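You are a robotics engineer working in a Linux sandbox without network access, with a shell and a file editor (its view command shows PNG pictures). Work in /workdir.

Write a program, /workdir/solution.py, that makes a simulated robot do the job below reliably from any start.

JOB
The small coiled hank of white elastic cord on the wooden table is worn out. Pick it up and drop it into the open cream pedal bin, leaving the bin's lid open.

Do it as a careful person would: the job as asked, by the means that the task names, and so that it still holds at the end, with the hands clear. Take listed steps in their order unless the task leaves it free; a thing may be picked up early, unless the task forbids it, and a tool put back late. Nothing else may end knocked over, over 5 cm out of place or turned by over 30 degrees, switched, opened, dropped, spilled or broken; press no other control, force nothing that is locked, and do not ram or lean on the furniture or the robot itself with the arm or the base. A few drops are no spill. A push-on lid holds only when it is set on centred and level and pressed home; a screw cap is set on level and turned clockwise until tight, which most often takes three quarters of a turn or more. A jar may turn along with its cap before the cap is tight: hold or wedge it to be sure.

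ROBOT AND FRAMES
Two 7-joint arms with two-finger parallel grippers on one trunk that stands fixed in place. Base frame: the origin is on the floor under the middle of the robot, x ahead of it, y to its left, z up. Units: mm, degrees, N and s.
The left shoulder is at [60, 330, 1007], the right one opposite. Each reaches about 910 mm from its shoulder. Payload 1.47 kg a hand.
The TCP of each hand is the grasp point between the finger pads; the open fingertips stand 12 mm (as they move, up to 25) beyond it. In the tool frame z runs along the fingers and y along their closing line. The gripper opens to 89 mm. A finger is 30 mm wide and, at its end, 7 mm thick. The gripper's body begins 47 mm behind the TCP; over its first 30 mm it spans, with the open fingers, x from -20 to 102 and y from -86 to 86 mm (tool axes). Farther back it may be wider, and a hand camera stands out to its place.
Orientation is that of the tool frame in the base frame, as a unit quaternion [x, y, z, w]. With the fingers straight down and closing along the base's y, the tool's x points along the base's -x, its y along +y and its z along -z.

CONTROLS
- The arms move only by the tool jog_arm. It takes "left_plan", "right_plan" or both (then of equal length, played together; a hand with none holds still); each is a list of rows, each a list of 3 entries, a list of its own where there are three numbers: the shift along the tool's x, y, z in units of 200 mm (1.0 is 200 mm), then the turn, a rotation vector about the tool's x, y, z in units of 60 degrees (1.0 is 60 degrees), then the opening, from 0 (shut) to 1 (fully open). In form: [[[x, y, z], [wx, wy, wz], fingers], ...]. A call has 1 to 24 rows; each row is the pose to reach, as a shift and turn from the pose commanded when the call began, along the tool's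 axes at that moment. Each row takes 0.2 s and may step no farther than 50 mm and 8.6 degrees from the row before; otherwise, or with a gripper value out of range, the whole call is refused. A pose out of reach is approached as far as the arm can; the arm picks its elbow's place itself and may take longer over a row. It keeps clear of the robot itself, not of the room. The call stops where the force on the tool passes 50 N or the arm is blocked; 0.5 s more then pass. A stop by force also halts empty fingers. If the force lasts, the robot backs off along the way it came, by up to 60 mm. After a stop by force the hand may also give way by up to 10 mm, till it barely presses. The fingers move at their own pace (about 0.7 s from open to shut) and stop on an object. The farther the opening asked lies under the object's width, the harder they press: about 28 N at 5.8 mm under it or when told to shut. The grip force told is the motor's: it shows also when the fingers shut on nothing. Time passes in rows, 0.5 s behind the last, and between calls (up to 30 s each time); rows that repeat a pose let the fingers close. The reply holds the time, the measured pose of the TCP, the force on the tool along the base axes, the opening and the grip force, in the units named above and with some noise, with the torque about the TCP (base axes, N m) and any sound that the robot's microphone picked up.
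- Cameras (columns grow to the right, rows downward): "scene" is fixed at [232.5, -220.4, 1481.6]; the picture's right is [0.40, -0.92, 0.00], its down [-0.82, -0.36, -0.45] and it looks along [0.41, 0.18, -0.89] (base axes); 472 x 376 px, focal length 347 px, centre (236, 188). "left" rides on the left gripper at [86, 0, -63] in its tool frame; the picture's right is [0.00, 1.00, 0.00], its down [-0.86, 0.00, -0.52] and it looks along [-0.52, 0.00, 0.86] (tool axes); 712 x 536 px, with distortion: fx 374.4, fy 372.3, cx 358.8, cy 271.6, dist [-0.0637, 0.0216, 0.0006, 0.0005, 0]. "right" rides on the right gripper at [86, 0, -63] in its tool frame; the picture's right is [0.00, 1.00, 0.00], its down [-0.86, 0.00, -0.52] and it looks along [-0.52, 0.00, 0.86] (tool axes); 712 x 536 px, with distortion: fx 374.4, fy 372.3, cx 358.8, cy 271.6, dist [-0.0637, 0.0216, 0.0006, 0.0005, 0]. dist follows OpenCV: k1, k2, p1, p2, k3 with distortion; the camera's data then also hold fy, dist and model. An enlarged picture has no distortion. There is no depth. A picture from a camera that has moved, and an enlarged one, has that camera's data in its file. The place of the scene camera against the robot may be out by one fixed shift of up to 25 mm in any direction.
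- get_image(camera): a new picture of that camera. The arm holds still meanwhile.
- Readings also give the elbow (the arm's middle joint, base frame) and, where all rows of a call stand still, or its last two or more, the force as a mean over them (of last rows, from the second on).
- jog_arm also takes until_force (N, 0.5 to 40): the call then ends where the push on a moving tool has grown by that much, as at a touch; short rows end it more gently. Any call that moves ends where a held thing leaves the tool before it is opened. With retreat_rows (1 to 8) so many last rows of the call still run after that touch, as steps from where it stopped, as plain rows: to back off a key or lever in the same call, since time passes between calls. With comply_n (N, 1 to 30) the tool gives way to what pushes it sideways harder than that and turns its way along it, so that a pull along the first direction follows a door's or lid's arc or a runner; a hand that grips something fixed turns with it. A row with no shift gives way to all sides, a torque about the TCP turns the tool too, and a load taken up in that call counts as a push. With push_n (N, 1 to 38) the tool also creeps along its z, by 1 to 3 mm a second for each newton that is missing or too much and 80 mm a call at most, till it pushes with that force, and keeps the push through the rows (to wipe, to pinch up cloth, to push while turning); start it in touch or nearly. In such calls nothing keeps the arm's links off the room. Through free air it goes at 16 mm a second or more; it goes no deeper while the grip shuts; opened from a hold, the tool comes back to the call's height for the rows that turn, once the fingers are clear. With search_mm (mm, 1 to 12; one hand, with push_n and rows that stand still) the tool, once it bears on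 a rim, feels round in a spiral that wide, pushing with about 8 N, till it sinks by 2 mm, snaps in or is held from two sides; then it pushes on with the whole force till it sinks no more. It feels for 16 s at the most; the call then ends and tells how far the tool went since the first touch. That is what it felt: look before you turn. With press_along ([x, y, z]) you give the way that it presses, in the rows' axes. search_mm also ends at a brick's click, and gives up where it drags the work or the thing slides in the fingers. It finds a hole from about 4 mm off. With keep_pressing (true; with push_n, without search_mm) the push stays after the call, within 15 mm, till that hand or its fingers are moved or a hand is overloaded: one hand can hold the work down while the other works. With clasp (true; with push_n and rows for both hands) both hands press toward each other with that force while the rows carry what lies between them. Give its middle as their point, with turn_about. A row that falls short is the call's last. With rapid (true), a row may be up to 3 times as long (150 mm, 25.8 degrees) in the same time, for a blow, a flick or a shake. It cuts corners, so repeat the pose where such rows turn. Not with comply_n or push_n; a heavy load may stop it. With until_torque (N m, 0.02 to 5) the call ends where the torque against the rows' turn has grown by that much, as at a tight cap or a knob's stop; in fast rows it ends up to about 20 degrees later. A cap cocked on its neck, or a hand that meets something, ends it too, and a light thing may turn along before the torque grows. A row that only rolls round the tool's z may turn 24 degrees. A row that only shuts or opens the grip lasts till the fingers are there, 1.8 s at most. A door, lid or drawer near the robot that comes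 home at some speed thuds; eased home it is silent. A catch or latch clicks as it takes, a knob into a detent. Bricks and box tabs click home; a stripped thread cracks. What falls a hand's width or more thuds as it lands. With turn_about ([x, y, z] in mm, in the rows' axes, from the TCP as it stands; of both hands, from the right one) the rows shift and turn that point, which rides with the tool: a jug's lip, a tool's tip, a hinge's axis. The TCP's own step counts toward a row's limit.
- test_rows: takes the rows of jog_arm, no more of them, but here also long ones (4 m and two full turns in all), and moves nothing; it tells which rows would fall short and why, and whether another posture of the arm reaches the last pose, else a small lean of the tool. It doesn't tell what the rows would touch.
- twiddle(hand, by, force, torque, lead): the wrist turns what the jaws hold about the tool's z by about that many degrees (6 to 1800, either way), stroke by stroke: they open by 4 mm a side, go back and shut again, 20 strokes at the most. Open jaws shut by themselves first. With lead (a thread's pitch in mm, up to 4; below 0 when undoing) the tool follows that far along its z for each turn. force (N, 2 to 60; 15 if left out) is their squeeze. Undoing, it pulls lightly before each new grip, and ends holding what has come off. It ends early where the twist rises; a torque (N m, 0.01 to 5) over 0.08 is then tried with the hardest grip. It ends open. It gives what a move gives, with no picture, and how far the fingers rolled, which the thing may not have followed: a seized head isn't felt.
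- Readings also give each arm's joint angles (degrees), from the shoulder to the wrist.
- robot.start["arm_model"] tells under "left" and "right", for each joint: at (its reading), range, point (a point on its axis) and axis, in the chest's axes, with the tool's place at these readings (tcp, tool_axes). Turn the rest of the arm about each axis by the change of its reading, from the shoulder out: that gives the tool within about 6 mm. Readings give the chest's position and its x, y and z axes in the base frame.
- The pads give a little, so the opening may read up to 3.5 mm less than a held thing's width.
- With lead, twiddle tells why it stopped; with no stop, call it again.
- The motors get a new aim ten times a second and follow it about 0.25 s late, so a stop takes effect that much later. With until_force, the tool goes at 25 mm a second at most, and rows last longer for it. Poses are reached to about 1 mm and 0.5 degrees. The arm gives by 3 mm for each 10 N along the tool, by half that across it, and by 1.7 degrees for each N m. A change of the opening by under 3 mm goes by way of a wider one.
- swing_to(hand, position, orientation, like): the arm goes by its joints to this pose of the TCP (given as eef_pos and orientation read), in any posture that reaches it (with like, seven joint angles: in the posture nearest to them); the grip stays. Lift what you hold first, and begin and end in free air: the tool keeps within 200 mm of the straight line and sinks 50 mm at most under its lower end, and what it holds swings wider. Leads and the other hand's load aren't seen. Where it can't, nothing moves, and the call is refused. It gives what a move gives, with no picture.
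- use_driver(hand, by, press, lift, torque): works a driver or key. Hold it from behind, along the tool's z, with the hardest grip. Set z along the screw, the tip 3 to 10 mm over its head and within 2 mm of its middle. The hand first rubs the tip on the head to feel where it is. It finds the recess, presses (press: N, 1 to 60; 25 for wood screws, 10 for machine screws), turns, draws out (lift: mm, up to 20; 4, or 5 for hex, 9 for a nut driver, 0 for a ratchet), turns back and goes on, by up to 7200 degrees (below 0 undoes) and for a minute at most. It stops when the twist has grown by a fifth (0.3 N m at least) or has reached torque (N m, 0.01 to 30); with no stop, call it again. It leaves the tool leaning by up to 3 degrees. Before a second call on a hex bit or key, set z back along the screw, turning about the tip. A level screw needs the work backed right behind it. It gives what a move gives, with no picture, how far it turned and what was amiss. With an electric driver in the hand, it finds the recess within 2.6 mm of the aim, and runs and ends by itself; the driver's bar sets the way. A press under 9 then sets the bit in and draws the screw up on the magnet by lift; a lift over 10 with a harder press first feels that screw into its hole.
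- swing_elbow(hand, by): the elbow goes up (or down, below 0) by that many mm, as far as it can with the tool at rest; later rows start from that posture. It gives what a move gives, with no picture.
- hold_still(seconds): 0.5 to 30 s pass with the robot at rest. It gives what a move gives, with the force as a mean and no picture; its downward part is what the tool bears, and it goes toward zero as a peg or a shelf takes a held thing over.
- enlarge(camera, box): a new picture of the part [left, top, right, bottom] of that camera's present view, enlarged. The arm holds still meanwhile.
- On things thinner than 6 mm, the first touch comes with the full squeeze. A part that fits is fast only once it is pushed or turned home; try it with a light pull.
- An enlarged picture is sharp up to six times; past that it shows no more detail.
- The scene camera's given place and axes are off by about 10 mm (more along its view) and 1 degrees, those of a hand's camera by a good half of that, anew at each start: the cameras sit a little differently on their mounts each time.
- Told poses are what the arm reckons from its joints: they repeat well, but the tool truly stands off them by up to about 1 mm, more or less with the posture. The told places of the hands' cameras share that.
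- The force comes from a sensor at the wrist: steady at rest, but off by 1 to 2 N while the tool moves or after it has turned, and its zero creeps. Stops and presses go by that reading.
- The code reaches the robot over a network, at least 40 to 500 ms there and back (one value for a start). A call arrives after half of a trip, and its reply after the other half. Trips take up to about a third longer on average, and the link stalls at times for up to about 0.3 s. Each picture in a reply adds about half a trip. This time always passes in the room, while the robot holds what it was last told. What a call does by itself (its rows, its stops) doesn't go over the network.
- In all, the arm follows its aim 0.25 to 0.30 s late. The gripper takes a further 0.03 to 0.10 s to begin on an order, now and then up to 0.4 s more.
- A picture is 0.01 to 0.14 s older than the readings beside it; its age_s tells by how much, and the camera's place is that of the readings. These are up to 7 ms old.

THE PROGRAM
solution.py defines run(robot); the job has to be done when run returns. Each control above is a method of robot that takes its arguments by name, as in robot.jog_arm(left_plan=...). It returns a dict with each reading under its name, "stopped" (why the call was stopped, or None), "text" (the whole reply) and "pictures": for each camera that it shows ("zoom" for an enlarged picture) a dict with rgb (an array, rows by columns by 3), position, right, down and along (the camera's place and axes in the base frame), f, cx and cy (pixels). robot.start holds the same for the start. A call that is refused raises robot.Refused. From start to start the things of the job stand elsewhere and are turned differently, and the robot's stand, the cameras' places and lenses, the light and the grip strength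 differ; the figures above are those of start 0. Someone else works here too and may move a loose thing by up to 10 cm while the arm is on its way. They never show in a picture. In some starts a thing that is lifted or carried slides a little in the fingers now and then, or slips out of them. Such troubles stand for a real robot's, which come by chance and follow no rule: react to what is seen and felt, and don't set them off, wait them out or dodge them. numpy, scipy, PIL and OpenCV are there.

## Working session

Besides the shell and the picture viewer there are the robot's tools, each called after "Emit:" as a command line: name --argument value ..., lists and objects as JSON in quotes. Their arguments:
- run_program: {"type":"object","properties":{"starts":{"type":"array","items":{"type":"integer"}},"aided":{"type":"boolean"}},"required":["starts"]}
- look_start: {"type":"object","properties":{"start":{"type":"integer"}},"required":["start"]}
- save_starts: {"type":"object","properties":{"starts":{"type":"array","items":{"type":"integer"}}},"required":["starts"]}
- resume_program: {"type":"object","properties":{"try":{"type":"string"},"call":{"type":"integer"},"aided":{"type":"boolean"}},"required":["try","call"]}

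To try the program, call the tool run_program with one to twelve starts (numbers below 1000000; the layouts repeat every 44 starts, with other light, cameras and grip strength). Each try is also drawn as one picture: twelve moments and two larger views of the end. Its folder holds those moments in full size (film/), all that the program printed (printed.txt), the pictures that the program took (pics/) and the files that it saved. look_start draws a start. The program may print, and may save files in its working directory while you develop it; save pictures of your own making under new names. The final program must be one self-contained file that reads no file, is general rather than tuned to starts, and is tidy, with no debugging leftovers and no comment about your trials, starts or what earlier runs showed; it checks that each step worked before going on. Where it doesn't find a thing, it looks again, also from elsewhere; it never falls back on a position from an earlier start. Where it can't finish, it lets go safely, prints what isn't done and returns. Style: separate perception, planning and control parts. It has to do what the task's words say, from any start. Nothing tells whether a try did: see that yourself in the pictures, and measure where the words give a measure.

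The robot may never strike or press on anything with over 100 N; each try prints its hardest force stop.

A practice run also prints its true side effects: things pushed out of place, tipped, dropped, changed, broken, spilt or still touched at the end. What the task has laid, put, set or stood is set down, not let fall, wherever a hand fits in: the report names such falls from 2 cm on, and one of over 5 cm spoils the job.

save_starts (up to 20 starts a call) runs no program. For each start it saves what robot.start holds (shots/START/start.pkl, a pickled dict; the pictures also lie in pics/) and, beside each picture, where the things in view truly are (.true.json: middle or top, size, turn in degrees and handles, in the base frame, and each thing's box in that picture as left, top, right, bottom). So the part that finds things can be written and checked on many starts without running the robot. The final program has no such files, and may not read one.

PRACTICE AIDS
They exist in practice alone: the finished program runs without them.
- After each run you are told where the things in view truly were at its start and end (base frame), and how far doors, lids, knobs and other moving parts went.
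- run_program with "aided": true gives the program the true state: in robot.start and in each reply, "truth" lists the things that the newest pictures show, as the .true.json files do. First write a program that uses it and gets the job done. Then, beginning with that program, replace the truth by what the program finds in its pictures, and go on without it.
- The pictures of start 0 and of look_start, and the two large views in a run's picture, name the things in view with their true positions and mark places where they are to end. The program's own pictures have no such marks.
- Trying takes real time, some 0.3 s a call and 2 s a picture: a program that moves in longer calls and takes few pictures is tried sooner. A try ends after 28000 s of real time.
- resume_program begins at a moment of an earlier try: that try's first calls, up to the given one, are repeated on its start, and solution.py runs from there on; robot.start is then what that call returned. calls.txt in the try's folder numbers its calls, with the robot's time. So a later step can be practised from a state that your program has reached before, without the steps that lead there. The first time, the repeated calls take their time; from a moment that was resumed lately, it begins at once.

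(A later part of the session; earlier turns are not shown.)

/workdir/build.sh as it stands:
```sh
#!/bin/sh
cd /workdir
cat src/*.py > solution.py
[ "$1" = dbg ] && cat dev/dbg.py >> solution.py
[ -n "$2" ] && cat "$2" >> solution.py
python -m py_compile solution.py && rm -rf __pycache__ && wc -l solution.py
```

```bash
cd /workdir; cut -c1-210 runs/027_start2/trace.txt; grep -vE "follow\(|mounting|get_image|swing_to" runs/027_start0/trace.txt | cut -c1-230 | tail -n +12
```

```text
#1 t1.3 jog_arm left n2 [444.8, 130.1, 1034.1] gap 54.7 gf 0.1 F [0.1, 0.0, 0.1] el [  73.  340. 1304.]  
  #2 t2.3 jog_arm left n2 [444.7, 130.4, 1099.5] gap 54.7 gf 0.0 F [0.0, -0.3, -0.1] el [  74.  338. 1304.]  
follow(left, [Pose([ 444.9  130.1 1075. ] -180 -0)]) -> True
#3 t3.8 jog_arm right n2 [431.1, -298.0, 1042.8] gap 54.7 gf 0.1 F [-0.5, 0.4, -0.1] el [  56. -497. 1253.]  
  #4 t4.9 jog_arm right n2 [430.9, -297.8, 1100.5] gap 54.7 gf 0.0 F [-0.3, 0.2, -0.3] el [  59. -485. 1261.]  
follow(right, [Pose([ 431.1 -298.  1075. ] 180 0)]) -> True
find_bin() ...
  #5 t8.7 swing_to left n0 [329.6, 600.4, 1100.6] gap 54.7 gf 0.1 F [0.3, -0.4, 0.1] el [  28.  302. 1302.]  
  #6 t12.4 swing_to right n0 [329.9, -600.1, 1100.6] gap 54.7 gf 0.1 F [-0.4, 0.4, 0.6] el [  28. -301. 1302.]  
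  #7 get_image {'camera': 'scene'} 
  bin_mouths([650.   0.   0.], 800.0, 0.3) -> [[386. -68. 345.]]
  survey(right, [386. -68. 345.]) ...
    #8 t15.2 swing_to right n0 [317.6, -83.1, 1097.0] gap 54.7 gf 0.1 F [-0.4, 0.4, 1.4] el [ -74. -453. 1242.]  
    #9 get_image {'camera': 'right'} 
    mounting_error([]) -> [-6.3  4.5 -4.8]
      #10 t16.6 jog_arm right n2 [357.2, -131.7, 1096.0] gap 54.7 gf 0.0 F [0.1, 0.0, 0.4] el [ -73. -456. 1242.]  
    follow(right, [Pose([ 365.8 -122.7 1075. ] 39 30)]) -> True
    #11 get_image {'camera': 'right'} 
    mounting_error([, ]) -> None
  survey -> [, arr(173474, 3)]
  bin_mouths([386. -68. 345.], 400, 0.5) -> [[410. -88. 345.]]
  confirm_bin([410. -88. 345.], arr(173474, 3)) -> Bin([410. -88. 345.] 138.0)
find_bin -> None
look_for_hank(None, None, False) ...
  #12 t20.0 swing_to right n0 [330.0, -600.3, 1100.2] gap 54.7 gf 0.0 F [-0.5, 0.3, 0.7] el [  29. -301. 1302.]  
  #13 get_image {'camera': 'scene'} 
  #14 enlarge {'camera': 'scene', 'box': [289, 95, 368, 158]} 
  find_hank([614. -22. 750.], 40) -> Hank([609.8 -20.6 750. ] yaw -148 side 1 sc 0.86)
  survey(right, [609.8 -20.6 750. ]) ...
    #15 t23.8 swing_to right n0 [541.1, -25.6, 1096.5] gap 54.7 gf 0.0 F [-0.1, 0.0, 0.7] el [  85. -313. 1303.]  
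    #16 get_image {'camera': 'right'} 
    mounting_error([, ]) -> [-3.4  6.   4.1]
      #17 t26.0 jog_arm right n2 [569.1, -77.1, 1097.6] gap 54.7 gf 0.1 F [0.0, 0.2, 0.8] el [  88. -318. 1303.]  
    follow(right, [Pose([ 580.9  -71.3 1075. ] 29 30)]) -> True
    #18 get_image {'camera': 'right'} 
    mounting_error([, ]) -> [-2.9  5.7  3.8]
  survey -> [, arr(170648, 3)]
  find_hank([609.8 -20.6 750. ], 400) -> Hank([627.8 -40.9 750. ] yaw -152 side 1 sc 0.79)
  find_hank([627.8 -40.9 751.3], 60) -> Hank([627.9 -40.7 751.3] yaw -150 side 1 sc 0.79)
  table_level(arr(170648, 3), 747.8) -> 746.9
  survey(right, [ 470.7 -108.   721.2]) ...
    #19 t29.1 swing_to right n0 [401.6, -111.4, 1097.0] gap 54.7 gf 0.1 F [0.0, 0.3, 1.0] el [ -51. -407. 1272.]  
    #20 get_image {'camera': 'right'} 
    mounting_error([, ]) -> [-2.9  5.5  4.3]
      #21 t30.5 jog_arm right n2 [429.7, -164.5, 1096.4] gap 54.7 gf 0.0 F [-0.2, 0.6, 0.3] el [ -52. -410. 1271.]  
    follow(right, [Pose([ 441.  -158.2 1075. ] 28 30)]) -> True
    #22 get_image {'camera': 'right'} 
    mounting_error([, ]) -> [-3.4  5.7  4.3]
  survey -> [, arr(183265, 3)]
look_for_hank -> [right, Hank([627.9 -40.7 751.3] yaw -150 side 1 sc 0.79)]
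plan_job(Hank([627.9 -40.7 751.3] yaw -150 side 1 sc 0.79), right, [], True) -> Plan(right>None cost 3.13 n 17 Pose([627.9 -40.7 792.8] 0 0)..Pose([410. -88. 380.] 0 0))
pick(right, Hank([627.9 -40.7 751.3] yaw -150 side 1 sc 0.79), Pose([627.9 -40.7 792.8] 0 0)) ...
  plan_travel(right, Pose([ 440.9 -158.6 1074.6] 28 30), Pose([629.4 -41.2 793.1] 0 0)) -> [11: ..Pose([629.4 -41.2 793.1] 0 0)]
    #23 t36.0 jog_arm right n11 [628.7, -40.8, 818.6] gap 54.7 gf 0.0 F [-0.3, 0.6, 0.7] el [ 267. -221. 1191.]  
  follow(right, [11: ..Pose([629.4 -41.2 793.1] 0 0)]) -> True
  #24 get_image {'camera': 'right'} 
  mounting_error([, ]) -> [-3.4  5.5  4.3]
  find_hank([627.9 -40.7 751.3], 30) -> Hank([623.6 -39.7 751.3] yaw -154 side 1 sc 0.68)
      #25 t37.5 jog_arm right n1 [623.4, -40.3, 784.6] gap 54.7 gf 0.1 F [-0.1, 0.3, 0.6] el [ 271. -214. 1182.]  
    follow(right, [Pose([623.7 -40.4 760.1] 0 0)]) -> True
      #26 t39.6 jog_arm right n8 [624.1, -40.1, 772.3] gap 54.7 gf 0.0 F [0.1, -0.1, 0.3] el [ 274. -212. 1177.] stopped in row 7 (right hand): the force on the tool changed by as much as was asked; the command
    follow(right, [Pose([623.7 -40.4 736.1] 0 0)]) -> False
  touch_down(right, Pose([623.7 -40.4 748.1] 0 0)) -> 750.0
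  #27 get_image {'camera': 'right'} 
  mounting_error([, ]) -> [-3.1  5.   3.8]
  find_hank([623.6 -39.7 753.5], 30) -> Hank([626.  -39.3 753.5] yaw -160 side 1 sc 0.74)
    #28 t41.8 jog_arm right n1 [623.8, -40.1, 774.1] gap 54.7 gf 0.1 F [0.3, -0.1, -0.4] el [ 275. -214. 1178.]  
  follow(right, [Pose([624.2 -39.8 750.3] 0 0)]) -> True
    #29 t43.3 jog_arm right n2 [624.0, -40.3, 775.4] gap 25.5 gf 11.9 F [0.3, -0.3, 2.5] el [ 274. -214. 1178.]  
    #30 t44.9 jog_arm right n2 [624.1, -40.7, 775.4] gap 25.2 gf 2.0 F [0.6, -1.6, 1.8] el [ 274. -214. 1179.]  
    holds(right) -> True
  pinch(right, 25.0) -> True
    #31 t45.9 jog_arm right n1 [623.9, -39.1, 820.2] gap 25.2 gf 1.8 F [0.0, 0.2, -0.1] el [ 263. -219. 1194.]  
  follow(right, [Pose([624.2 -39.8 795.3] 0 0)]) -> True
  holds(right) -> True
pick -> True
drop(right, [17: ..Pose([410. -88. 380.] 0 0)]) ...
    #32 t48.4 jog_arm right n9 [410.3, -87.6, 694.0] gap 25.2 gf 1.9 F [0.3, -0.2, -0.1] el [ 205. -229. 1246.]  
  follow(right, [9: ..Pose([410.  -88.  668.9] 0 0)]) -> True
  holds(right) -> True
  bin_still_there(right) ...
    #33 get_image {'camera': 'right'} 
    bin_mouths([410. -88. 345.], 150, 0.4) -> [[410. -92. 345.]]
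  bin_still_there -> True
    #34 t50.8 jog_arm right n7 [410.2, -89.4, 404.9] gap 25.2 gf 1.9 F [-0.1, -0.2, -0.3] el [ 304. -160.  999.]  
  follow(right, [7: ..Pose([410. -88. 380.] 0 0)]) -> True
  holds(right) -> True
  #35 t52.0 jog_arm right n2 [410.1, -89.2, 404.8] gap 55.1 gf 0.0 F [0.2, -0.1, -0.3] el [ 304. -160.  999.]  ['heard: thud']
  hank_in_bin(right) ...
    #36 get_image {'camera': 'right'} 
    mounting_error([, ]) -> [-2.9  5.2  4.3]
    #37 enlarge {'camera': 'right', 'box': [204, 0, 515, 233]} 
    find_hank([410.  -88.   28.5], 125.0) -> Hank([ 378.  -113.8   28.5] yaw -102 side -1 sc 0.76)
  hank_in_bin -> True
    #38 t55.0 jog_arm right n8 [408.0, -88.1, 693.6] gap 55.1 gf 0.0 F [0.4, 0.2, -0.5] el [ 202. -226. 1247.]  
  follow(right, [8: ..Pose([410.  -88.  668.9] 0 0)]) -> True
drop -> True
plan_travel(right, Pose([408.1 -88.1 668.4] 0 0), Pose([ 367.  -116.6 1075. ] 35 30)) -> [10: ..Pose([ 367.  -116.6 1075. ] 35 30)]
  #39 t57.6 jog_arm right n10 [357.4, -123.0, 1097.2] gap 55.1 gf 0.0 F [0.1, 0.2, -0.2] el [ -66. -456. 1245.]  
follow(right, [10: ..Pose([ 367.  -116.6 1075. ] 35 30)]) -> True
#40 t60.4 swing_to right n0 [330.0, -600.6, 1100.4] gap 55.1 gf 0.1 F [0.4, -0.4, -0.3] el [  29. -303. 1302.]  
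find_bin -> None
look_for_hank(None, None, False) ...
  #14 enlarge {'camera': 'scene', 'box': [243, 0, 322, 62]} 
  find_hank([1220.   44.  750.], 40) -> None
  #15 enlarge {'camera': 'scene', 'box': [160, 99, 239, 162]} 
  find_hank([682.  76. 750.], 40) -> Hank([678.5  71.2 750. ] yaw -60 side 1 sc 0.75)
  survey(left, [678.5  71.2 750. ]) ...
      #18 t27.0 jog_arm left n2 [608.9, 69.0, 1096.5] gap 54.9 gf 0.0 F [-2.6, -1.0, 4.3] el [ 123.  304. 1297.]  
  survey -> [, arr(223533, 3)]
  find_hank([678.5  71.2 750. ], 400) -> Hank([689.   70.4 750. ] yaw -66 side 1 sc 0.78)
  find_hank([689.   70.4 751.6], 60) -> Hank([688.8  70.1 751.6] yaw -66 side 1 sc 0.78)
  table_level(arr(223533, 3), 748.1) -> 743.4
  survey(left, [528.9  64.  721.4]) ...
      #22 t32.1 jog_arm left n2 [459.4, 68.8, 1097.5] gap 54.9 gf 0.1 F [-2.5, -1.3, 4.6] el [  -0.  352. 1298.]  
  survey -> [, arr(226259, 3)]
look_for_hank -> [left, Hank([688.8  70.1 751.6] yaw -66 side 1 sc 0.78)]
plan_job(Hank([688.8  70.1 751.6] yaw -66 side 1 sc 0.78), left, [], True) -> Plan(left>None cost 0.73 n 22 Pose([688.8  70.1 793.1] -96 5)..Pose([ 518.  -220.   462.6] -72 25))
pick(left, Hank([688.8  70.1 751.6] yaw -66 side 1 sc 0.78), Pose([688.8  70.1 793.1] -96 5)) ...
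  plan_travel(left, Pose([ 470.4   62.6 1075.7] -30 30), Pose([689.5  71.4 794.7] -96 5)) -> [11: ..Pose([689.5  71.4 794.7] -96 5)]
    #24 t36.9 jog_arm left n12 [688.2, 72.7, 818.3] gap 54.9 gf 0.0 F [-1.4, -0.5, 2.6] el [ 305.  244. 1153.]  
  find_hank([688.8  70.1 751.6], 30) -> Hank([692.2  72.2 751.6] yaw -60 side 1 sc 0.79)
      #26 t38.7 jog_arm left n1 [692.6, 76.8, 786.4] gap 54.9 gf 0.0 F [-1.0, -1.1, 2.5] el [ 313.  244. 1139.]  
      #27 t40.8 jog_arm left n8 [693.6, 76.3, 773.2] gap 54.9 gf 0.1 F [-0.1, 0.1, 0.4] el [ 315.  242. 1134.] stopped in row 7 (left hand): the force on the tool changed by as much as was asked; the commanded pose now lies on the
  touch_down(left, Pose([692.7  74.  749.7] -96 5)) -> 749.7
  find_hank([692.2  72.2 753.2], 30) -> Hank([692.7  71.7 753.2] yaw -66 side 1 sc 0.73)
    #29 t42.4 jog_arm left n1 [694.1, 75.4, 776.5] gap 54.9 gf 0.1 F [-0.1, 0.2, 0.0] el [ 314.  243. 1136.]  
    #30 t43.7 jog_arm left n2 [693.5, 74.7, 777.3] gap 23.9 gf 4.4 F [0.3, -0.1, 2.1] el [ 313.  244. 1137.]  
    #31 t44.8 jog_arm left n2 [693.4, 74.8, 777.3] gap 23.9 gf 4.2 F [0.4, -0.1, 2.6] el [ 313.  244. 1137.]  
    holds(left) -> True
  pinch(left, 26.2) -> True
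    #32 t45.8 jog_arm left n1 [692.6, 76.3, 817.0] gap 22.1 gf 0.1 F [-0.6, 0.2, -1.5] el [ 308.  246. 1149.]  
  let_go(left, Pose([689.5  71.4 794.7] -96 5)) ...
      #33 t46.9 jog_arm left n2 [694.0, 75.6, 820.6] gap 19.5 gf 0.1 F [-0.1, 0.1, -0.3] el [ 308.  245. 1148.]  
    holds(left) -> False
    #34 t48.5 jog_arm left n2 [694.1, 75.7, 820.5] gap 54.9 gf 0.0 F [-0.3, 0.3, -0.1] el [ 308.  245. 1148.]  
      #35 t49.4 jog_arm left n1 [694.1, 75.7, 820.5] gap 54.9 gf 0.0 F [-0.3, 0.1, -0.3] el [ 308.  245. 1148.]  
  let_go -> None
pick -> False
look_for_hank(left, [688.8  70.1 751.6], False) ...
  survey(left, [688.8  70.1 751.6]) ...
    plan_travel(left, Pose([693.7  73.5 795.4] -96 5), Pose([ 647.4   92.3 1075. ] -22 30)) -> [12: ..Pose([ 647.4   92.3 1075. ] -22 30)]
      #36 t52.8 jog_arm left n13 [634.0, 97.1, 1095.9] gap 54.9 gf 0.1 F [-1.0, -0.6, 1.1] el [ 132.  297. 1294.]  
      #39 t55.6 jog_arm left n2 [619.0, 66.3, 1097.5] gap 54.9 gf 0.2 F [-1.5, -0.5, 1.3] el [ 129.  294. 1294.]  
  survey -> [, arr(211973, 3)]
  find_hank([688.8  70.1 743.4], 400) -> Hank([688.1  68.4 743.4] yaw -70 side 1 sc 0.78)
  find_hank([688.1  68.4 751.3], 60) -> Hank([687.2  68.2 751.3] yaw -70 side 1 sc 0.79)
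look_for_hank -> [left, Hank([687.2  68.2 751.3] yaw -70 side 1 sc 0.79)]
plan_job(Hank([687.2  68.2 751.3] yaw -70 side 1 sc 0.79), left, [-96.0], True) -> Plan(left>None cost 0.94 n 23 Pose([687.2  68.2 792.8] -108 0)..Pose([ 518.  -220.   462.6] -72 25))
pick(left, Hank([687.2  68.2 751.3] yaw -70 side 1 sc 0.79), Pose([687.2  68.2 792.8] -108 0)) ...
  plan_travel(left, Pose([ 630.8   61.4 1075.8] -22 30), Pose([688.   69.9 793.1] -108 0)) -> [14: ..Pose([688.   69.9 793.1] -108 0)]
    #41 t61.9 jog_arm left n14 [688.7, 70.8, 819.7] gap 54.9 gf 0.0 F [0.2, 0.2, 0.3] el [ 304.  234. 1147.]  
  find_hank([687.2  68.2 751.3], 30) -> Hank([693.5  72.6 751.3] yaw -72 side 1 sc 0.76)
      #43 t64.3 jog_arm left n1 [694.5, 75.1, 784.9] gap 54.9 gf 0.1 F [-0.2, 0.2, -0.5] el [ 314.  235. 1130.]  
      #44 t66.3 jog_arm left n8 [694.9, 74.5, 772.3] gap 54.9 gf 0.1 F [0.3, 0.1, 0.3] el [ 316.  233. 1125.] stopped in row 7 (left hand): the force on the tool changed by as much as was asked; the commanded pose now lies on the 
  touch_down(left, Pose([694.4  74.4 748.1] -108 0)) -> 750.0
  find_hank([693.5  72.6 753.5], 30) -> Hank([691.8  70.2 753.5] yaw -74 side 1 sc 0.71)
    #46 t68.8 jog_arm left n1 [691.4, 71.9, 775.1] gap 54.9 gf 0.0 F [0.1, 0.1, -0.2] el [ 314.  232. 1128.]  
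    #47 t70.8 jog_arm left n2 [691.9, 71.7, 775.2] gap 27.6 gf 16.3 F [0.0, 0.1, 2.4] el [ 314.  232. 1128.]  
    #48 t72.5 jog_arm left n2 [691.9, 71.6, 775.1] gap 26.8 gf 0.1 F [0.3, 0.0, 1.3] el [ 314.  232. 1128.]  
      #49 t73.9 jog_arm left n2 [691.8, 71.6, 775.2] gap 26.8 gf 13.6 F [-0.1, 0.2, 0.4] el [ 314.  232. 1128.]  
    holds(left) -> True
  pinch(left, 27.1) -> True
    #50 t75.6 jog_arm left n1 [692.1, 72.4, 818.0] gap 26.8 gf 14.0 F [0.1, 0.2, 0.1] el [ 307.  235. 1144.]  
  holds(left) -> True
pick -> True
drop(left, [23: ..Pose([ 518.  -220.   462.6] -72 25)]) ...
    #51 t81.1 jog_arm left n17 [517.8, -211.3, 694.9] gap 26.0 gf 11.7 F [-0.4, -0.7, 0.4] el [ 267.  145. 1115.]  
  holds(left) -> True
    #52 t85.6 jog_arm left n18 [685.7, 69.6, 817.4] gap 26.0 gf 10.7 F [-0.1, -0.4, 0.2] el [ 303.  236. 1151.]  
  let_go(left, Pose([687.2  68.2 792.8] -108 0)) ...
    holds(left) -> True
        #53 t87.0 jog_arm left n1 [688.0, 68.2, 784.2] gap 21.3 gf 0.0 F [0.2, 0.0, 0.3] el [ 311.  232. 1134.] stopped in row 1 (left hand): the held thing left the tool; the commanded pose is now the measured one ['stopped in ro
    touch_down(left, Pose([687.2  68.2 747.8] -108 0)) -> None
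    #54 t88.3 jog_arm left n2 [687.3, 68.4, 784.0] gap 55.1 gf 0.0 F [-0.1, 0.2, 0.0] el [ 311.  232. 1134.]  
      #55 t90.0 jog_arm left n1 [687.3, 67.9, 817.2] gap 55.1 gf 0.0 F [-0.1, 0.1, 0.2] el [ 305.  234. 1146.]  
  let_go -> None
  find_bin() ...
    plan_travel(left, Pose([687.2  68.  792. ] -108 -0), Pose([ 641.1   87.3 1075. ] -23 30)) -> [14: ..Pose([ 641.1   87.3 1075. ] -23 30)]
      #56 t94.6 jog_arm left n15 [628.3, 91.8, 1096.8] gap 55.1 gf 0.1 F [-1.7, -0.8, 1.8] el [ 129.  298. 1295.]  
    bin_mouths([650.   0.   0.], 800.0, 0.3) -> [[ 518. -216.  345.]]
    survey(right, [ 518. -216.  345.]) ...
        #61 t101.3 jog_arm right n2 [465.0, -260.1, 1096.9] gap 54.9 gf 0.0 F [-1.3, -3.0, 1.4] el [ -63. -375. 1274.]  
    survey -> [, arr(193798, 3)]
    bin_mouths([ 518. -216.  345.], 400, 0.5) -> [[ 518. -220.  345.]]
    confirm_bin([ 518. -220.  345.], arr(193798, 3)) -> Bin([ 518. -220.  345.] 342.0)
  find_bin -> None
drop -> False
look_for_hank(left, [687.2  68.2 751.3], True) ...
  survey(left, [687.2  68.2 751.3]) ...
      #66 t109.2 jog_arm left n2 [617.2, 65.4, 1096.2] gap 55.1 gf 0.1 F [-1.3, -0.5, 1.7] el [ 129.  295. 1295.]  
  survey -> [, arr(221394, 3)]
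  find_hank([687.2  68.2 743.4], 400) -> Hank([685.4  63.1 743.4] yaw -142 side 1 sc 0.79)
  find_hank([685.4  63.1 749.3], 60) -> Hank([684.6  63.1 749.3] yaw -140 side 1 sc 0.79)
look_for_hank -> [left, Hank([684.6  63.1 749.3] yaw -140 side 1 sc 0.79)]
plan_job(Hank([684.6  63.1 749.3] yaw -140 side 1 sc 0.79), left, [], True) -> Plan(right>None cost 0.57 n 23 Pose([684.6  63.1 790.8] 12 10)..Pose([ 518. -220.  380.] 12 0))
survey(right, [684.6  63.1 749.3]) ...
    #71 t119.5 jog_arm right n2 [647.0, 3.5, 1096.6] gap 54.9 gf 0.1 F [-1.3, -3.4, 1.5] el [ 177. -262. 1272.]  
survey -> [, arr(242209, 3)]
pick(right, Hank([684.6  63.1 749.3] yaw -140 side 1 sc 0.79), Pose([684.6  63.1 790.8] 12 10)) ...
  plan_travel(right, Pose([ 657.6   10.1 1074.7] 32 30), Pose([690.6  63.8 793.7] 12 10)) -> [8: ..Pose([690.6  63.8 793.7] 12 10)]
    #73 t123.5 jog_arm right n9 [688.6, 64.2, 820.1] gap 54.9 gf 0.0 F [-1.9, -3.3, 2.2] el [ 291. -172. 1109.]  
  find_hank([684.6  63.1 749.3], 30) -> Hank([685.5  62.  749.3] yaw -148 side 1 sc 0.80)
      #75 t125.2 jog_arm right n1 [685.1, 61.6, 788.6] gap 54.9 gf 0.2 F [-1.4, -3.4, 3.6] el [ 292. -171. 1105.]  
      #76 t127.2 jog_arm right n10 [684.0, 60.9, 774.0] gap 54.9 gf 0.1 F [0.2, 0.0, 0.4] el [ 293. -170. 1099.] stopped in row 6 (right hand): the force on the tool changed by as much as was asked; the commanded pose now lies on 
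  touch_down(right, Pose([688.8  62.2 748.7] 12 10)) -> 749.4
  find_hank([685.5  62.  752.9], 30) -> Hank([687.7  62.6 752.9] yaw -148 side 1 sc 0.80)
    #78 t128.8 jog_arm right n1 [686.0, 61.5, 776.8] gap 54.9 gf 0.1 F [0.0, 0.0, 0.0] el [ 294. -170. 1097.]  
    #79 t131.0 jog_arm right n2 [686.6, 61.9, 777.2] gap 24.7 gf 13.0 F [-0.5, -0.2, 1.6] el [ 295. -170. 1096.]  
    #80 t132.2 jog_arm right n2 [686.6, 62.0, 777.1] gap 24.7 gf 3.6 F [0.0, 0.1, 2.5] el [ 295. -170. 1095.]  
    holds(right) -> True
  pinch(right, 25.0) -> True
    #81 t133.2 jog_arm right n1 [685.7, 60.7, 817.8] gap 23.1 gf 0.0 F [0.2, -0.3, -1.8] el [ 290. -173. 1111.]  
  let_go(right, Pose([690.6  63.8 793.7] 12 10)) ...
      #82 t134.3 jog_arm right n2 [686.5, 61.5, 821.7] gap 20.0 gf 0.1 F [0.0, -0.2, 0.3] el [ 290. -173. 1112.]  
    holds(right) -> False
    #83 t135.9 jog_arm right n2 [686.5, 61.5, 821.5] gap 55.1 gf 0.0 F [0.0, -0.1, 0.2] el [ 290. -173. 1112.]  
      #84 t136.8 jog_arm right n1 [686.8, 61.4, 818.3] gap 55.1 gf 0.0 F [0.1, 0.0, 0.1] el [ 290. -173. 1111.]  
  let_go -> None
pick -> False
look_for_hank(right, [684.6  63.1 749.3], True) ...
  survey(right, [684.6  63.1 749.3]) ...
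    plan_travel(right, Pose([691.1  62.2 793.5] 12 10), Pose([ 648.6   35.8 1075. ] 32 30)) -> [8: ..Pose([ 648.6   35.8 1075. ] 32 30)]
      #85 t139.5 jog_arm right n9 [638.7, 28.1, 1096.6] gap 55.1 gf 0.1 F [-0.1, 0.5, -0.3] el [ 179. -256. 1269.]  
      #88 t142.5 jog_arm right n2 [648.2, 3.6, 1096.6] gap 55.1 gf 0.0 F [0.4, 0.2, -0.6] el [ 178. -264. 1272.]  
  survey -> [, arr(239566, 3)]
  find_hank([684.6  63.1 743.4], 400) -> Hank([661.6  57.6 743.4] yaw 20 side -1 sc 0.74)
  find_hank([661.6  57.6 749.5], 60) -> Hank([662.1  57.3 749.5] yaw 20 side -1 sc 0.74)
look_for_hank -> [right, Hank([662.1  57.3 749.5] yaw 20 side -1 sc 0.74)]
plan_job(Hank([662.1  57.3 749.5] yaw 20 side -1 sc 0.74), right, [], True) -> Plan(right>None cost 0.22 n 19 Pose([662.1  57.3 791. ] 48 15)..Pose([ 518. -220.  380.] 48 0))
pick(right, Hank([662.1  57.3 749.5] yaw 20 side -1 sc 0.74), Pose([662.1  57.3 791. ] 48 15)) ...
  plan_travel(right, Pose([ 658.9   10.5 1074.8] 32 30), Pose([667.6  62.4 795.2] 48 15)) -> [8: ..Pose([667.6  62.4 795.2] 48 15)]
    #90 t147.2 jog_arm right n8 [663.4, 56.6, 819.4] gap 55.1 gf 0.2 F [0.5, 0.1, -0.5] el [ 281. -207. 1163.]  
  find_hank([662.1  57.3 749.5], 30) -> Hank([662.7  56.5 749.5] yaw 24 side -1 sc 0.68)
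      #92 t149.6 jog_arm right n1 [664.6, 58.5, 787.1] gap 55.1 gf 0.1 F [0.5, 0.3, -0.2] el [ 289. -201. 1148.]  
      #93 t151.7 jog_arm right n9 [665.8, 58.4, 775.0] gap 55.1 gf 0.3 F [-0.5, -0.1, 0.1] el [ 292. -201. 1141.] stopped in row 7 (right hand): the force on the tool changed by as much as was asked; the commanded pose now lies on
  touch_down(right, Pose([669.4  62.8 750.2] 48 15)) -> 749.6
  find_hank([662.7  56.5 753.1], 30) -> Hank([663.2  58.8 753.1] yaw 26 side -1 sc 0.73)
    #95 t154.1 jog_arm right n1 [664.9, 60.0, 776.8] gap 55.1 gf 0.1 F [-0.2, 0.0, 0.0] el [ 291. -200. 1142.]  
    #96 t155.6 jog_arm right n2 [664.8, 61.3, 778.5] gap 21.6 gf 1.1 F [-0.6, 0.9, 2.5] el [ 291. -200. 1143.]  
    #97 t157.2 jog_arm right n2 [668.4, 59.5, 785.1] gap 17.2 gf 0.1 F [-0.2, 0.1, 0.1] el [ 290. -200. 1144.] stopped in row 2 (right hand): the held thing left the tool; the commanded pose is now the measured one ['stopped in ro
  pinch(right, 25.1) -> False
  let_go(right, Pose([667.6  62.4 795.2] 48 15)) ...
      #98 t158.3 jog_arm right n2 [668.2, 60.0, 785.7] gap 14.3 gf 0.1 F [-0.3, -0.1, -0.1] el [ 290. -200. 1144.]  
    holds(right) -> False
    #99 t159.9 jog_arm right n2 [668.2, 59.9, 785.7] gap 54.3 gf 0.2 F [-0.3, -0.1, 0.1] el [ 290. -200. 1144.]  
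      #100 t160.9 jog_arm right n1 [668.7, 59.6, 819.4] gap 54.3 gf 0.0 F [-0.3, -0.3, -0.2] el [ 284. -206. 1158.]  
  let_go -> None
pick -> False
look_for_hank(right, [662.1  57.3 749.5], True) ...
  survey(right, [662.1  57.3 749.5]) ...
    plan_travel(right, Pose([673.2  64.6 795.1] 48 15), Pose([ 631.2   37.5 1075. ] 33 30)) -> [8: ..Pose([ 631.2   37.5 1075. ] 33 30)]
      #101 t163.4 jog_arm right n8 [621.5, 31.1, 1097.7] gap 54.3 gf 0.0 F [-0.1, -0.1, -0.1] el [ 168. -260. 1276.]  
      #104 t166.3 jog_arm right n2 [625.3, -1.1, 1097.8] gap 54.3 gf 0.1 F [0.0, 0.0, -0.4] el [ 158. -273. 1282.]  
  survey -> [, arr(239937, 3)]
  find_hank([662.1  57.3 743.4], 400) -> Hank([667.1  57.2 743.4] yaw 20 side -1 sc 0.75)
  find_hank([667.1  57.2 754.4], 60) -> Hank([667.   56.4 754.4] yaw 18 side -1 sc 0.76)
look_for_hank -> [right, Hank([667.   56.4 754.4] yaw 18 side -1 sc 0.76)]
plan_job(Hank([667.   56.4 754.4] yaw 18 side -1 sc 0.76), right, [48.0], True) -> Plan(right>None cost 0.39 n 19 Pose([667.   56.4 795.9] 60 5)..Pose([ 518. -220.  380.] 60 0))
pick(right, Hank([667.   56.4 754.4] yaw 18 side -1 sc 0.76), Pose([667.   56.4 795.9] 60 5)) ...
  plan_travel(right, Pose([ 636.     5.8 1076. ] 33 30), Pose([666.4  55.  797.5] 60 5)) -> [8: ..Pose([666.4  55.  797.5] 60 5)]
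    #106 t171.6 jog_arm right n8 [665.2, 52.2, 821.8] gap 54.3 gf 0.1 F [-0.5, -0.2, -0.1] el [ 299. -194. 1122.]  
  find_hank([667.   56.4 754.4], 30) -> Hank([668.8  56.9 754.4] yaw 24 side -1 sc 0.76)
      #108 t173.7 jog_arm right n1 [667.8, 53.3, 791.0] gap 54.3 gf 0.2 F [-0.5, 0.1, 0.8] el [ 304. -191. 1106.]  
      #109 t176.2 jog_arm right n9 [668.0, 53.4, 772.8] gap 54.3 gf 0.1 F [-0.3, 0.1, 0.4] el [ 306. -190. 1098.] stopped in row 9 (right hand): the force on the tool changed by as much as was asked; the commanded pose now lies on
  touch_down(right, Pose([668.2  55.1 752.5] 60 5)) -> 749.2
  find_hank([668.8  56.9 752.7], 30) -> Hank([668.6  56.3 752.7] yaw 28 side -1 sc 0.71)
    #111 t177.9 jog_arm right n1 [666.7, 52.3, 775.8] gap 54.3 gf 0.1 F [0.0, 0.0, -0.3] el [ 306. -191. 1101.]  
    #112 t179.6 jog_arm right n2 [666.2, 52.0, 775.9] gap 28.1 gf 21.5 F [-0.2, -0.2, 0.3] el [ 305. -191. 1103.]  
    #113 t181.2 jog_arm right n2 [666.3, 52.3, 775.9] gap 27.6 gf 1.5 F [0.0, 0.0, 0.1] el [ 305. -191. 1103.]  
    holds(right) -> True
  pinch(right, 26.6) -> True
    #114 t182.2 jog_arm right n1 [665.5, 52.3, 818.2] gap 27.6 gf 1.2 F [-0.3, 0.0, -1.6] el [ 301. -194. 1116.]  
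  holds(right) -> True
pick -> True
drop(right, [19: ..Pose([ 518. -220.  380.] 60 0)]) ...
    #115 t185.3 jog_arm right n11 [520.0, -219.5, 698.7] gap 27.6 gf 1.4 F [0.0, 0.0, 0.3] el [ 251. -292. 1232.]  
  holds(right) -> True
  bin_still_there(right) ...
    bin_mouths([ 518. -220.  345.], 150, 0.4) -> [[ 522. -220.  345.]]
  bin_still_there -> True
    #117 t188.5 jog_arm right n7 [519.7, -219.4, 405.2] gap 27.6 gf 1.8 F [0.0, 0.0, 0.3] el [ 350. -266.  989.]  
  holds(right) -> True
  #118 t190.1 jog_arm right n2 [520.5, -219.0, 405.2] gap 54.3 gf 0.1 F [-0.1, 0.1, 0.2] el [ 350. -266.  988.]  ['heard: thud']
  hank_in_bin(right) ...
    #120 enlarge {'camera': 'right', 'box': [147, 0, 554, 306]} 
    find_hank([ 518.  -220.    28.5], 125.0) -> Hank([ 482.1 -241.7   28.5] yaw -114 side 1 sc 0.61)
  hank_in_bin -> True
    #121 t193.5 jog_arm right n8 [515.6, -221.2, 695.4] gap 54.3 gf 0.0 F [-0.4, -0.2, -0.2] el [ 250. -291. 1232.]  
drop -> True
plan_travel(right, Pose([ 515.6 -221.2  670.2] 60 0), Pose([ 467.  -232.8 1075. ] 13 30)) -> [10: ..Pose([ 467.  -232.8 1075. ] 13 30)]
  #122 t196.3 jog_arm right n10 [454.3, -236.5, 1096.8] gap 54.3 gf 0.1 F [0.3, -0.5, -0.4] el [ -77. -343. 1271.]  
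```

View /workdir/runs/027_start2/film.png

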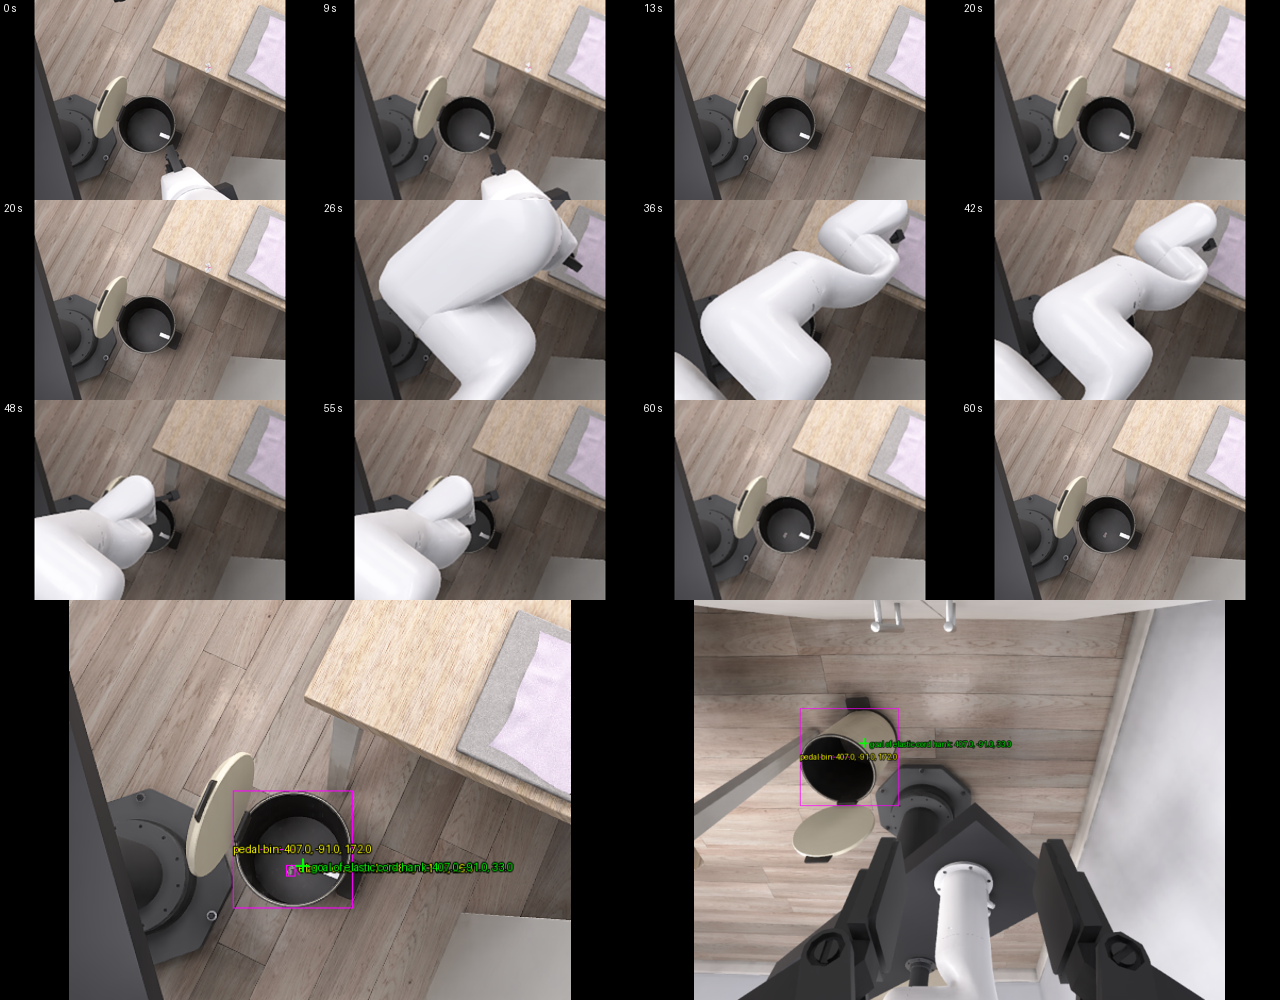

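```bash
cd /workdir && grep -h "stopped in row" runs/027_start0/trace.txt | sed 's/.*el \[[^]]*\]//' | sort | uniq | cut -c1-420 | head -3; ls runs | tr '\n' ' '; for r in runs/02[0-4]*; do echo "== $r"; wc -l < $r/printed.txt; done 2>/dev/null | paste - - | head -30; sed -n '/^def run/,$p' dev/e13.py
```

```text
 stopped in row 1 (left hand): the held thing left the tool; the commanded pose is now the measured one ['stopped in row 1 (left hand): the held thing left the tool; the commanded pose is now the measured one']
 stopped in row 2 (right hand): the held thing left the tool; the commanded pose is now the measured one ['stopped in row 2 (right hand): the held thing left the tool; the commanded pose is now the measured one']
 stopped in row 6 (right hand): the force on the tool changed by as much as was asked; the commanded pose now lies on the row's line, as far along as the tool got ["stopped in row 6 (right hand): the force on the tool changed by as much as was asked; the commanded pose now lies on the row's line, as far along as the tool got"]
003_start0 004_start0 005_start1 006_start0 006_start15 006_start16 007_start2 008_start2 009_start2 010_start2 011_start0 012_start0 013_start0 014_start0 015_start0 016_start15 016_start23 017_start15 018_start15 019_start11 019_start20 019_start21 019_start26 019_start3 019_start6 019_start67 019_start8 020_start11 020_start2 020_start23 020_start6 020_start8 021_start23 022_start23 023_start15 023_start26 024_start21 024_start26 025_start0 025_start1 025_start12 025_start13 025_start15 025_start16 025_start18 025_start3 025_start4 025_start6 025_start7 025_start8 026_start23 026_start26 027_start0 027_start2 027_start8 == runs/020_start11	4
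== runs/020_start2	7
== runs/020_start23	4
== runs/020_start6	4
== runs/020_start8	4
== runs/021_start23	1
== runs/022_start23	1
== runs/023_start15	14
== runs/023_start26	14
== runs/024_start21	13
== runs/024_start26	8
def run(robot):
    r=R(robot); r.extra=lambda:None; h='left'
    H=np.array(r.truth['elastic cord hank']['centre'])
    swing(r,'right',np.array([330,-600,1100.]),-45,0)
    swing(r,h,np.array([H[0]-30,H[1],900]),azim(h,H),15)
    home={452:(440,400),597:(540,470),737:(660,420)}[int(H[0])]
    for c in CASES:
        if not cycle(r,h,*c,home): break
    r.save()
```

```bash
cd /workdir && sed -n '1,/^def run/p' dev/e13.py | tail -n +9; for r in runs/023_* runs/024_*; do echo $r; cut -c1-260 $r/printed.txt; done
```

```text
def tr(L,n):
    for t in L.get('truth',[]):
        if t['name']==n: return t

def look(r,h):
    for c in (h,'scene','right'):
        t=tr(r.pic(c),'elastic cord hank')
        if t: return t
def bead(L,h):
    im=L['pictures'][h]['rgb'][260:440,260:460].astype(float)
    w=np.clip((im[...,0]-1.6*im[...,1]),0,None)*(im[...,2]>im[...,1]*1.1)
    if w.sum()<50: return None
    ys,xs=np.mgrid[:180,:200]; return np.array([(w*xs).sum(),(w*ys).sum()])/w.sum()

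def cycle(r,h,rel,squeeze,roll,pitch,home):
    hk=look(r,h)
    if hk is None: return False
    for k in range(3):
        H=np.array(hk['centre'])
        if H[2]<700 or H[2]>756 or H[0]>home[0]+150 or H[1]<home[1]-180: print('astray',H); return False
        az=azim(h,H); psi=az+(hk['yaw']+rel*(1 if hk['tilt']<90 else -1)+90-az+90)%180-90
        G=gp(H,psi,0)
        r.go(h,G+[0,0,16],psi,0,grip=.62)
        r.go(h,G-[0,0,8],psi,0,until_force=3,step=3)
        hk=look(r,h)
        if np.linalg.norm(np.array(hk['centre'])-H)<4: break
        r.go(h,G+[0,0,40])
    p=r.pose(h)[0]+[0,0,2]
    r.go(h,p,psi,0)
    L=r.go(h,grip=.25,hold=4); g=L[h+'_finger_gap']
    if squeeze>6: L=r.go(h,grip=0,hold=2)
    else: r.go(h,grip=.36,hold=2); L=r.go(h,grip=(g-squeeze)/88.9,hold=3)
    g0=L[h+'_finger_gap']; gf=L[h+'_grip_force']; b0=bead(r.pic(h,'shut'),h); out=''
    def held(): return r.last[h+'_grip_force']>.5 and r.last[h+'_finger_gap']>max(3,r.grip[h]*88.9+.4) and not r.last['stopped']
    C=np.array([home[0],home[1],p[2]+65]); az=azim(h,C)
    N=orient(az,pitch)@Rot.from_euler('x',roll,degrees=True).as_matrix()
    r.to(h,C,orient(az,0))
    if held() and (roll or pitch): r.to(h,C,N)
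    n=-1; T=0
    if held():
        n=0; b0=bead(r.pic(h,'mv'),h)
        for k in range(4):
            t0=r.last['time_s']
            r.path(h,[(C+[0,50*np.sin(j*np.pi/6),25-25*np.cos(j*np.pi/6)],N) for j in range(1,25)])
            T+=r.last['time_s']-t0; b=bead(r.pic(h,'mv'),h)
            out+=f" | {r.last[h+'_finger_gap']} {None if b is None or b0 is None else b-b0}"
            if not held(): break
            n+=1
    print('RES rel',rel,'sq',squeeze,'roll',roll,'pitch',pitch,'flip',hk['tilt']>90,'gap',g0,gf,'OK' if n==4 else 'LOST' if n>=0 else 'early',round(T),out)
    r.to(h,C,orient(az,0))
    r.go(h,[home[0],home[1],p[2]+(1 if held() else 20)],az,0,step=20)
    r.go(h,grip=.62,hold=3); r.go(h,r.pose(h)[0]+[0,0,50])
    return True
VERB=False
def run(robot):
runs/023_start15
swing 3.6 right [ 330. -600. 1100.] [330.2, -600.2, 1100.2] [-43.9, -18.5, -0.9, 113.8, -0.3, 84.4, 0.6] [27.9, -301.0, 1301.9]
swing 7.1 left [422. 266. 900.] [421.7, 266.2, 899.8] [-26.9, -30.1, 39.1, 155.9, 31.2, 36.8, -22.0] [-25.0, 249.9, 1281.0]
  shut 25.9 [ 82.8 108.4]
 | 25.9 4.3 [ 0.1 -0.4]
RES 21.2 rel 62 th 0 lift 2 grip 0.27 flip False | F 2.2 gap 25.9 3.8 in [ 0.1  0.8 20.7] 1 | moves 1 24.0 [-24.  -15.4  73.2] 170
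  shut 25.7 [79.1 86.5]
 | 25.7 7.6 [-0.  -0.8] | 25.7 8.0 [ 0.  -0.7] | 25.2 7.1 [-1.2  0.8] | 25.2 6.9 [-1.3  0.3] | 25.2 6.2 [-1.4  0.9] | 25.2 7.0 [-1.4  0.5] | 25.2 5.9 [-1.6  0.7] | 25.2 6.8 [-1.4  0.8] | 25.2 6.6 [-1.4  0.9] | 25.2 6.8 [-1.5  0.6] | 25.2 6.2 [-1.5  0.8] | 25.2
RES 54.6 rel 62 th 0 lift 2 grip 0.255 flip True | F 3.3 gap 25.7 8.1 in [-0.3  0.7 22.6] 169 | moves 12 25.2 [ 0.1  0.2 19.7] 172
  shut 25.2 [76.6 92.9]
 | 24.7 1.5 [-0.  -0.4] | 24.7 1.6 [-0.  -0.3] | 24.7 1.6 [-0.2 -0.5] | 24.7 1.6 [ 0.1 -0.2] | 24.7 1.3 [-0.  -0.3] | 24.7 2.2 [-0.  -0.3] | 24.7 1.1 [-0.2 -0.4] | 24.7 1.5 [ 0.  -0.2] | 24.7 1.7 [ 0.  -0.3] | 24.7 1.2 [-0.1 -0.3] | 24.7 1.5 [-0.1 -0.3] | 24.7
RES 89.4 rel 62 th 0 lift 2 grip 0.27 flip True | F 2.5 gap 24.7 1.6 in [-1.3  0.1 22. ] 167 | moves 12 24.7 [-2.4 -0.2 21.7] 167
  shut 24.5 [76.1 99.7]
 | 24.5 2.6 [-0.1 -0.5] | 24.5 2.2 [-0.  -0.7] | 24.5 2.3 [-0.1 -0.5] | 24.5 2.3 [-0.1 -0.3] | 24.5 2.3 [-0.1 -0.6] | 24.5 2.4 [-0.2 -0.6] | 24.5 2.7 [-0.2 -0.4] | 24.5 2.4 [-0.1 -0.5] | 24.5 2.6 [-0.  -0.5] | 24.5 2.3 [-0.1 -0.5] | 24.5 2.6 [-0.1 -0.3] | 24.5
RES 124.0 rel 62 th 0 lift 2 grip 0.255 flip True | F 3.0 gap 24.5 2.7 in [-2.9  0.1 20.2] 159 | moves 12 24.5 [-3.4 -0.3 20.3] 159
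runs/023_start26
swing 3.9 right [ 330. -600. 1100.] [329.5, -600.0, 1099.9] [-45.6, -18.4, 0.5, 113.7, 0.1, 84.7, -0.1] [30.9, -298.9, 1301.9]
swing 7.8 left [567. 297. 900.] [567.0, 296.7, 899.7] [5.5, 3.1, -1.7, 130.2, -0.2, 31.8, 0.6] [127.9, 324.9, 1297.1]
  shut 25.5 [114.7 104.1]

RES 22.8 rel 62 th 0 lift 2 grip 0.27 flip False | F 2.4 gap 25.5 3.4 in [-0.3  0.1 19.7] 9 | moves 0 23.9 [  7.9 -18.5 132.4] 0
  shut 25.8 [ 99.8 121.7]
 | 25.8 10.1 [ 0.5 -0.6] | 25.8 10.7 [ 0.4 -0.4] | 25.5 0.6 [ 0.1 -0.3] | 25.5 10.5 [ 0.6 -0.5] | 25.5 10.4 [ 0.7 -0.5] | 25.1 9.7 [-0.5 -2.7] | 25.1 10.2 [-0.7 -2.5] | 25.1 9.9 [-0.6 -2.9] | 25.1 9.7 [-0.8 -2.6] | 25.1 9.6 [-0.5 -3.1] | 25.1 9.4 [-0.8 -2.5] |
RES 59.1 rel 62 th 0 lift 2 grip 0.255 flip False | F 2.5 gap 25.8 10.4 in [ 0.7  0.8 20.8] 5 | moves 12 25.1 [ 0.7  1.2 21.3] 7
  shut 25.5 [ 99.4 126.5]
 | 23.9 0.1 None
RES 76.1 rel 62 th 0 lift 2 grip 0.27 flip False | F 2.1 gap 25.5 4.7 in [-1.   1.4 20. ] 4 | moves 1 23.6 [-10.8  19.  135.3] 167
  shut 25.8 [96.8 95. ]
 | 22.4 0.1 None
RES 93.6 rel 62 th 0 lift 2 grip 0.255 flip True | F 2.6 gap 25.8 9.8 in [ 0.4  1.5 23.5] 168 | moves 1 22.4 [111.3  59.2 131.3] 0
runs/024_start21
swing 3.6 right [ 330. -600. 1100.] [329.7, -600.1, 1099.7] [-43.7, -18.6, -1.0, 114.0, -0.4, 84.4, 0.5] [27.9, -300.9, 1301.0]
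swing 7.2 left [707. 348. 900.] [706.8, 347.4, 899.9] [9.0, 28.0, -12.4, 95.9, 8.5, 42.0, -5.2] [241.8, 313.0, 1241.9]
RES rel 62 sq 1.2 roll 0 pitch 0 flip False gap 25.1 1.8 OK 23  | 25.1 [-0.1  0.1] | 25.1 [-0.1  0.3] | 25.1 [ 0. -0.] | 25.1 [-0.  0.]
RES rel 62 sq 1.2 roll 55 pitch 0 flip False gap 25.5 2.4 LOST 6  | 24.3 None
RES rel 62 sq 9 roll 55 pitch 0 flip True gap 12.5 27.8 OK 24  | 6.5 [ 1.6 -0.4] | 6.5 [ 1.7 -0.4] | 6.5 [ 1.8 -0.4] | 6.5 [ 1.9 -0.4]
RES rel 62 sq 1.2 roll 0 pitch 70 flip True gap 25.5 3.0 LOST 10  | 25.5 [-0.  0.] | 23.6 None
RES rel 62 sq 9 roll 0 pitch 70 flip False gap 25.8 27.0 LOST 18  | 25.5 [ 0.  -0.2] | 25.5 [ 0.1 -0.2] | 0.0 None
RES rel 62 sq 1.2 roll 0 pitch 0 flip False gap 25.5 3.6 OK 23  | 25.5 [-0.   0.2] | 25.5 [-0.   0.1] | 25.5 [0.  0.2] | 25.5 [0.1 0.1]
RES rel 62 sq 1.2 roll 55 pitch 0 flip False gap 25.1 11.4 LOST 5  | 21.3 None
RES rel 62 sq 9 roll 55 pitch 0 flip True gap 25.1 26.0 LOST 9  | 25.1 [ 0.3 -0.1] | 0.0 [ 59.7 -94.3]
RES rel 62 sq 1.2 roll 0 pitch 70 flip True gap 25.1 3.1 OK 23  | 25.1 [-0.  0.] | 25.1 [0.2 0. ] | 25.1 [ 0. -0.] | 25.1 [-0.  -0.2]
RES rel 62 sq 9 roll 0 pitch 70 flip True gap 24.7 25.9 LOST 4  | 0.0 None
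astray [600. 204. 752.]
runs/024_start26
swing 3.9 right [ 330. -600. 1100.] [329.9, -600.1, 1100.3] [-45.2, -18.4, 0.0, 113.8, 0.3, 84.5, -0.2] [29.9, -299.9, 1301.9]
swing 7.8 left [567. 297. 900.] [567.3, 297.4, 900.3] [2.5, 3.1, 1.2, 130.0, -0.1, 32.0, 0.4] [127.9, 325.9, 1297.1]
RES rel 62 sq 1.2 roll 0 pitch 0 flip False gap 25.1 1.5 OK 24  | 25.1 [0. 0.] | 25.1 [-0. -0.] | 25.1 [0. 0.] | 25.1 [ 0.  -0.1]
RES rel 62 sq 1.2 roll 55 pitch 0 flip False gap 25.1 13.2 LOST 17  | 25.1 [-0.1  0.1] | 25.1 [-0.   0.3] | 21.3 None
RES rel 62 sq 9 roll 55 pitch 0 flip False gap 25.8 27.7 early 0 
RES rel 62 sq 1.2 roll 0 pitch 70 flip False gap 25.1 1.5 OK 24  | 25.1 [-0.1  0.1] | 25.1 [-0.3  0. ] | 25.1 [-0.2  0.1] | 25.1 [-0.2 -0.1]
RES rel 62 sq 9 roll 0 pitch 70 flip False gap 22.4 27.3 LOST 2  | 0.0 None
astray [773. 358. 752.]
```

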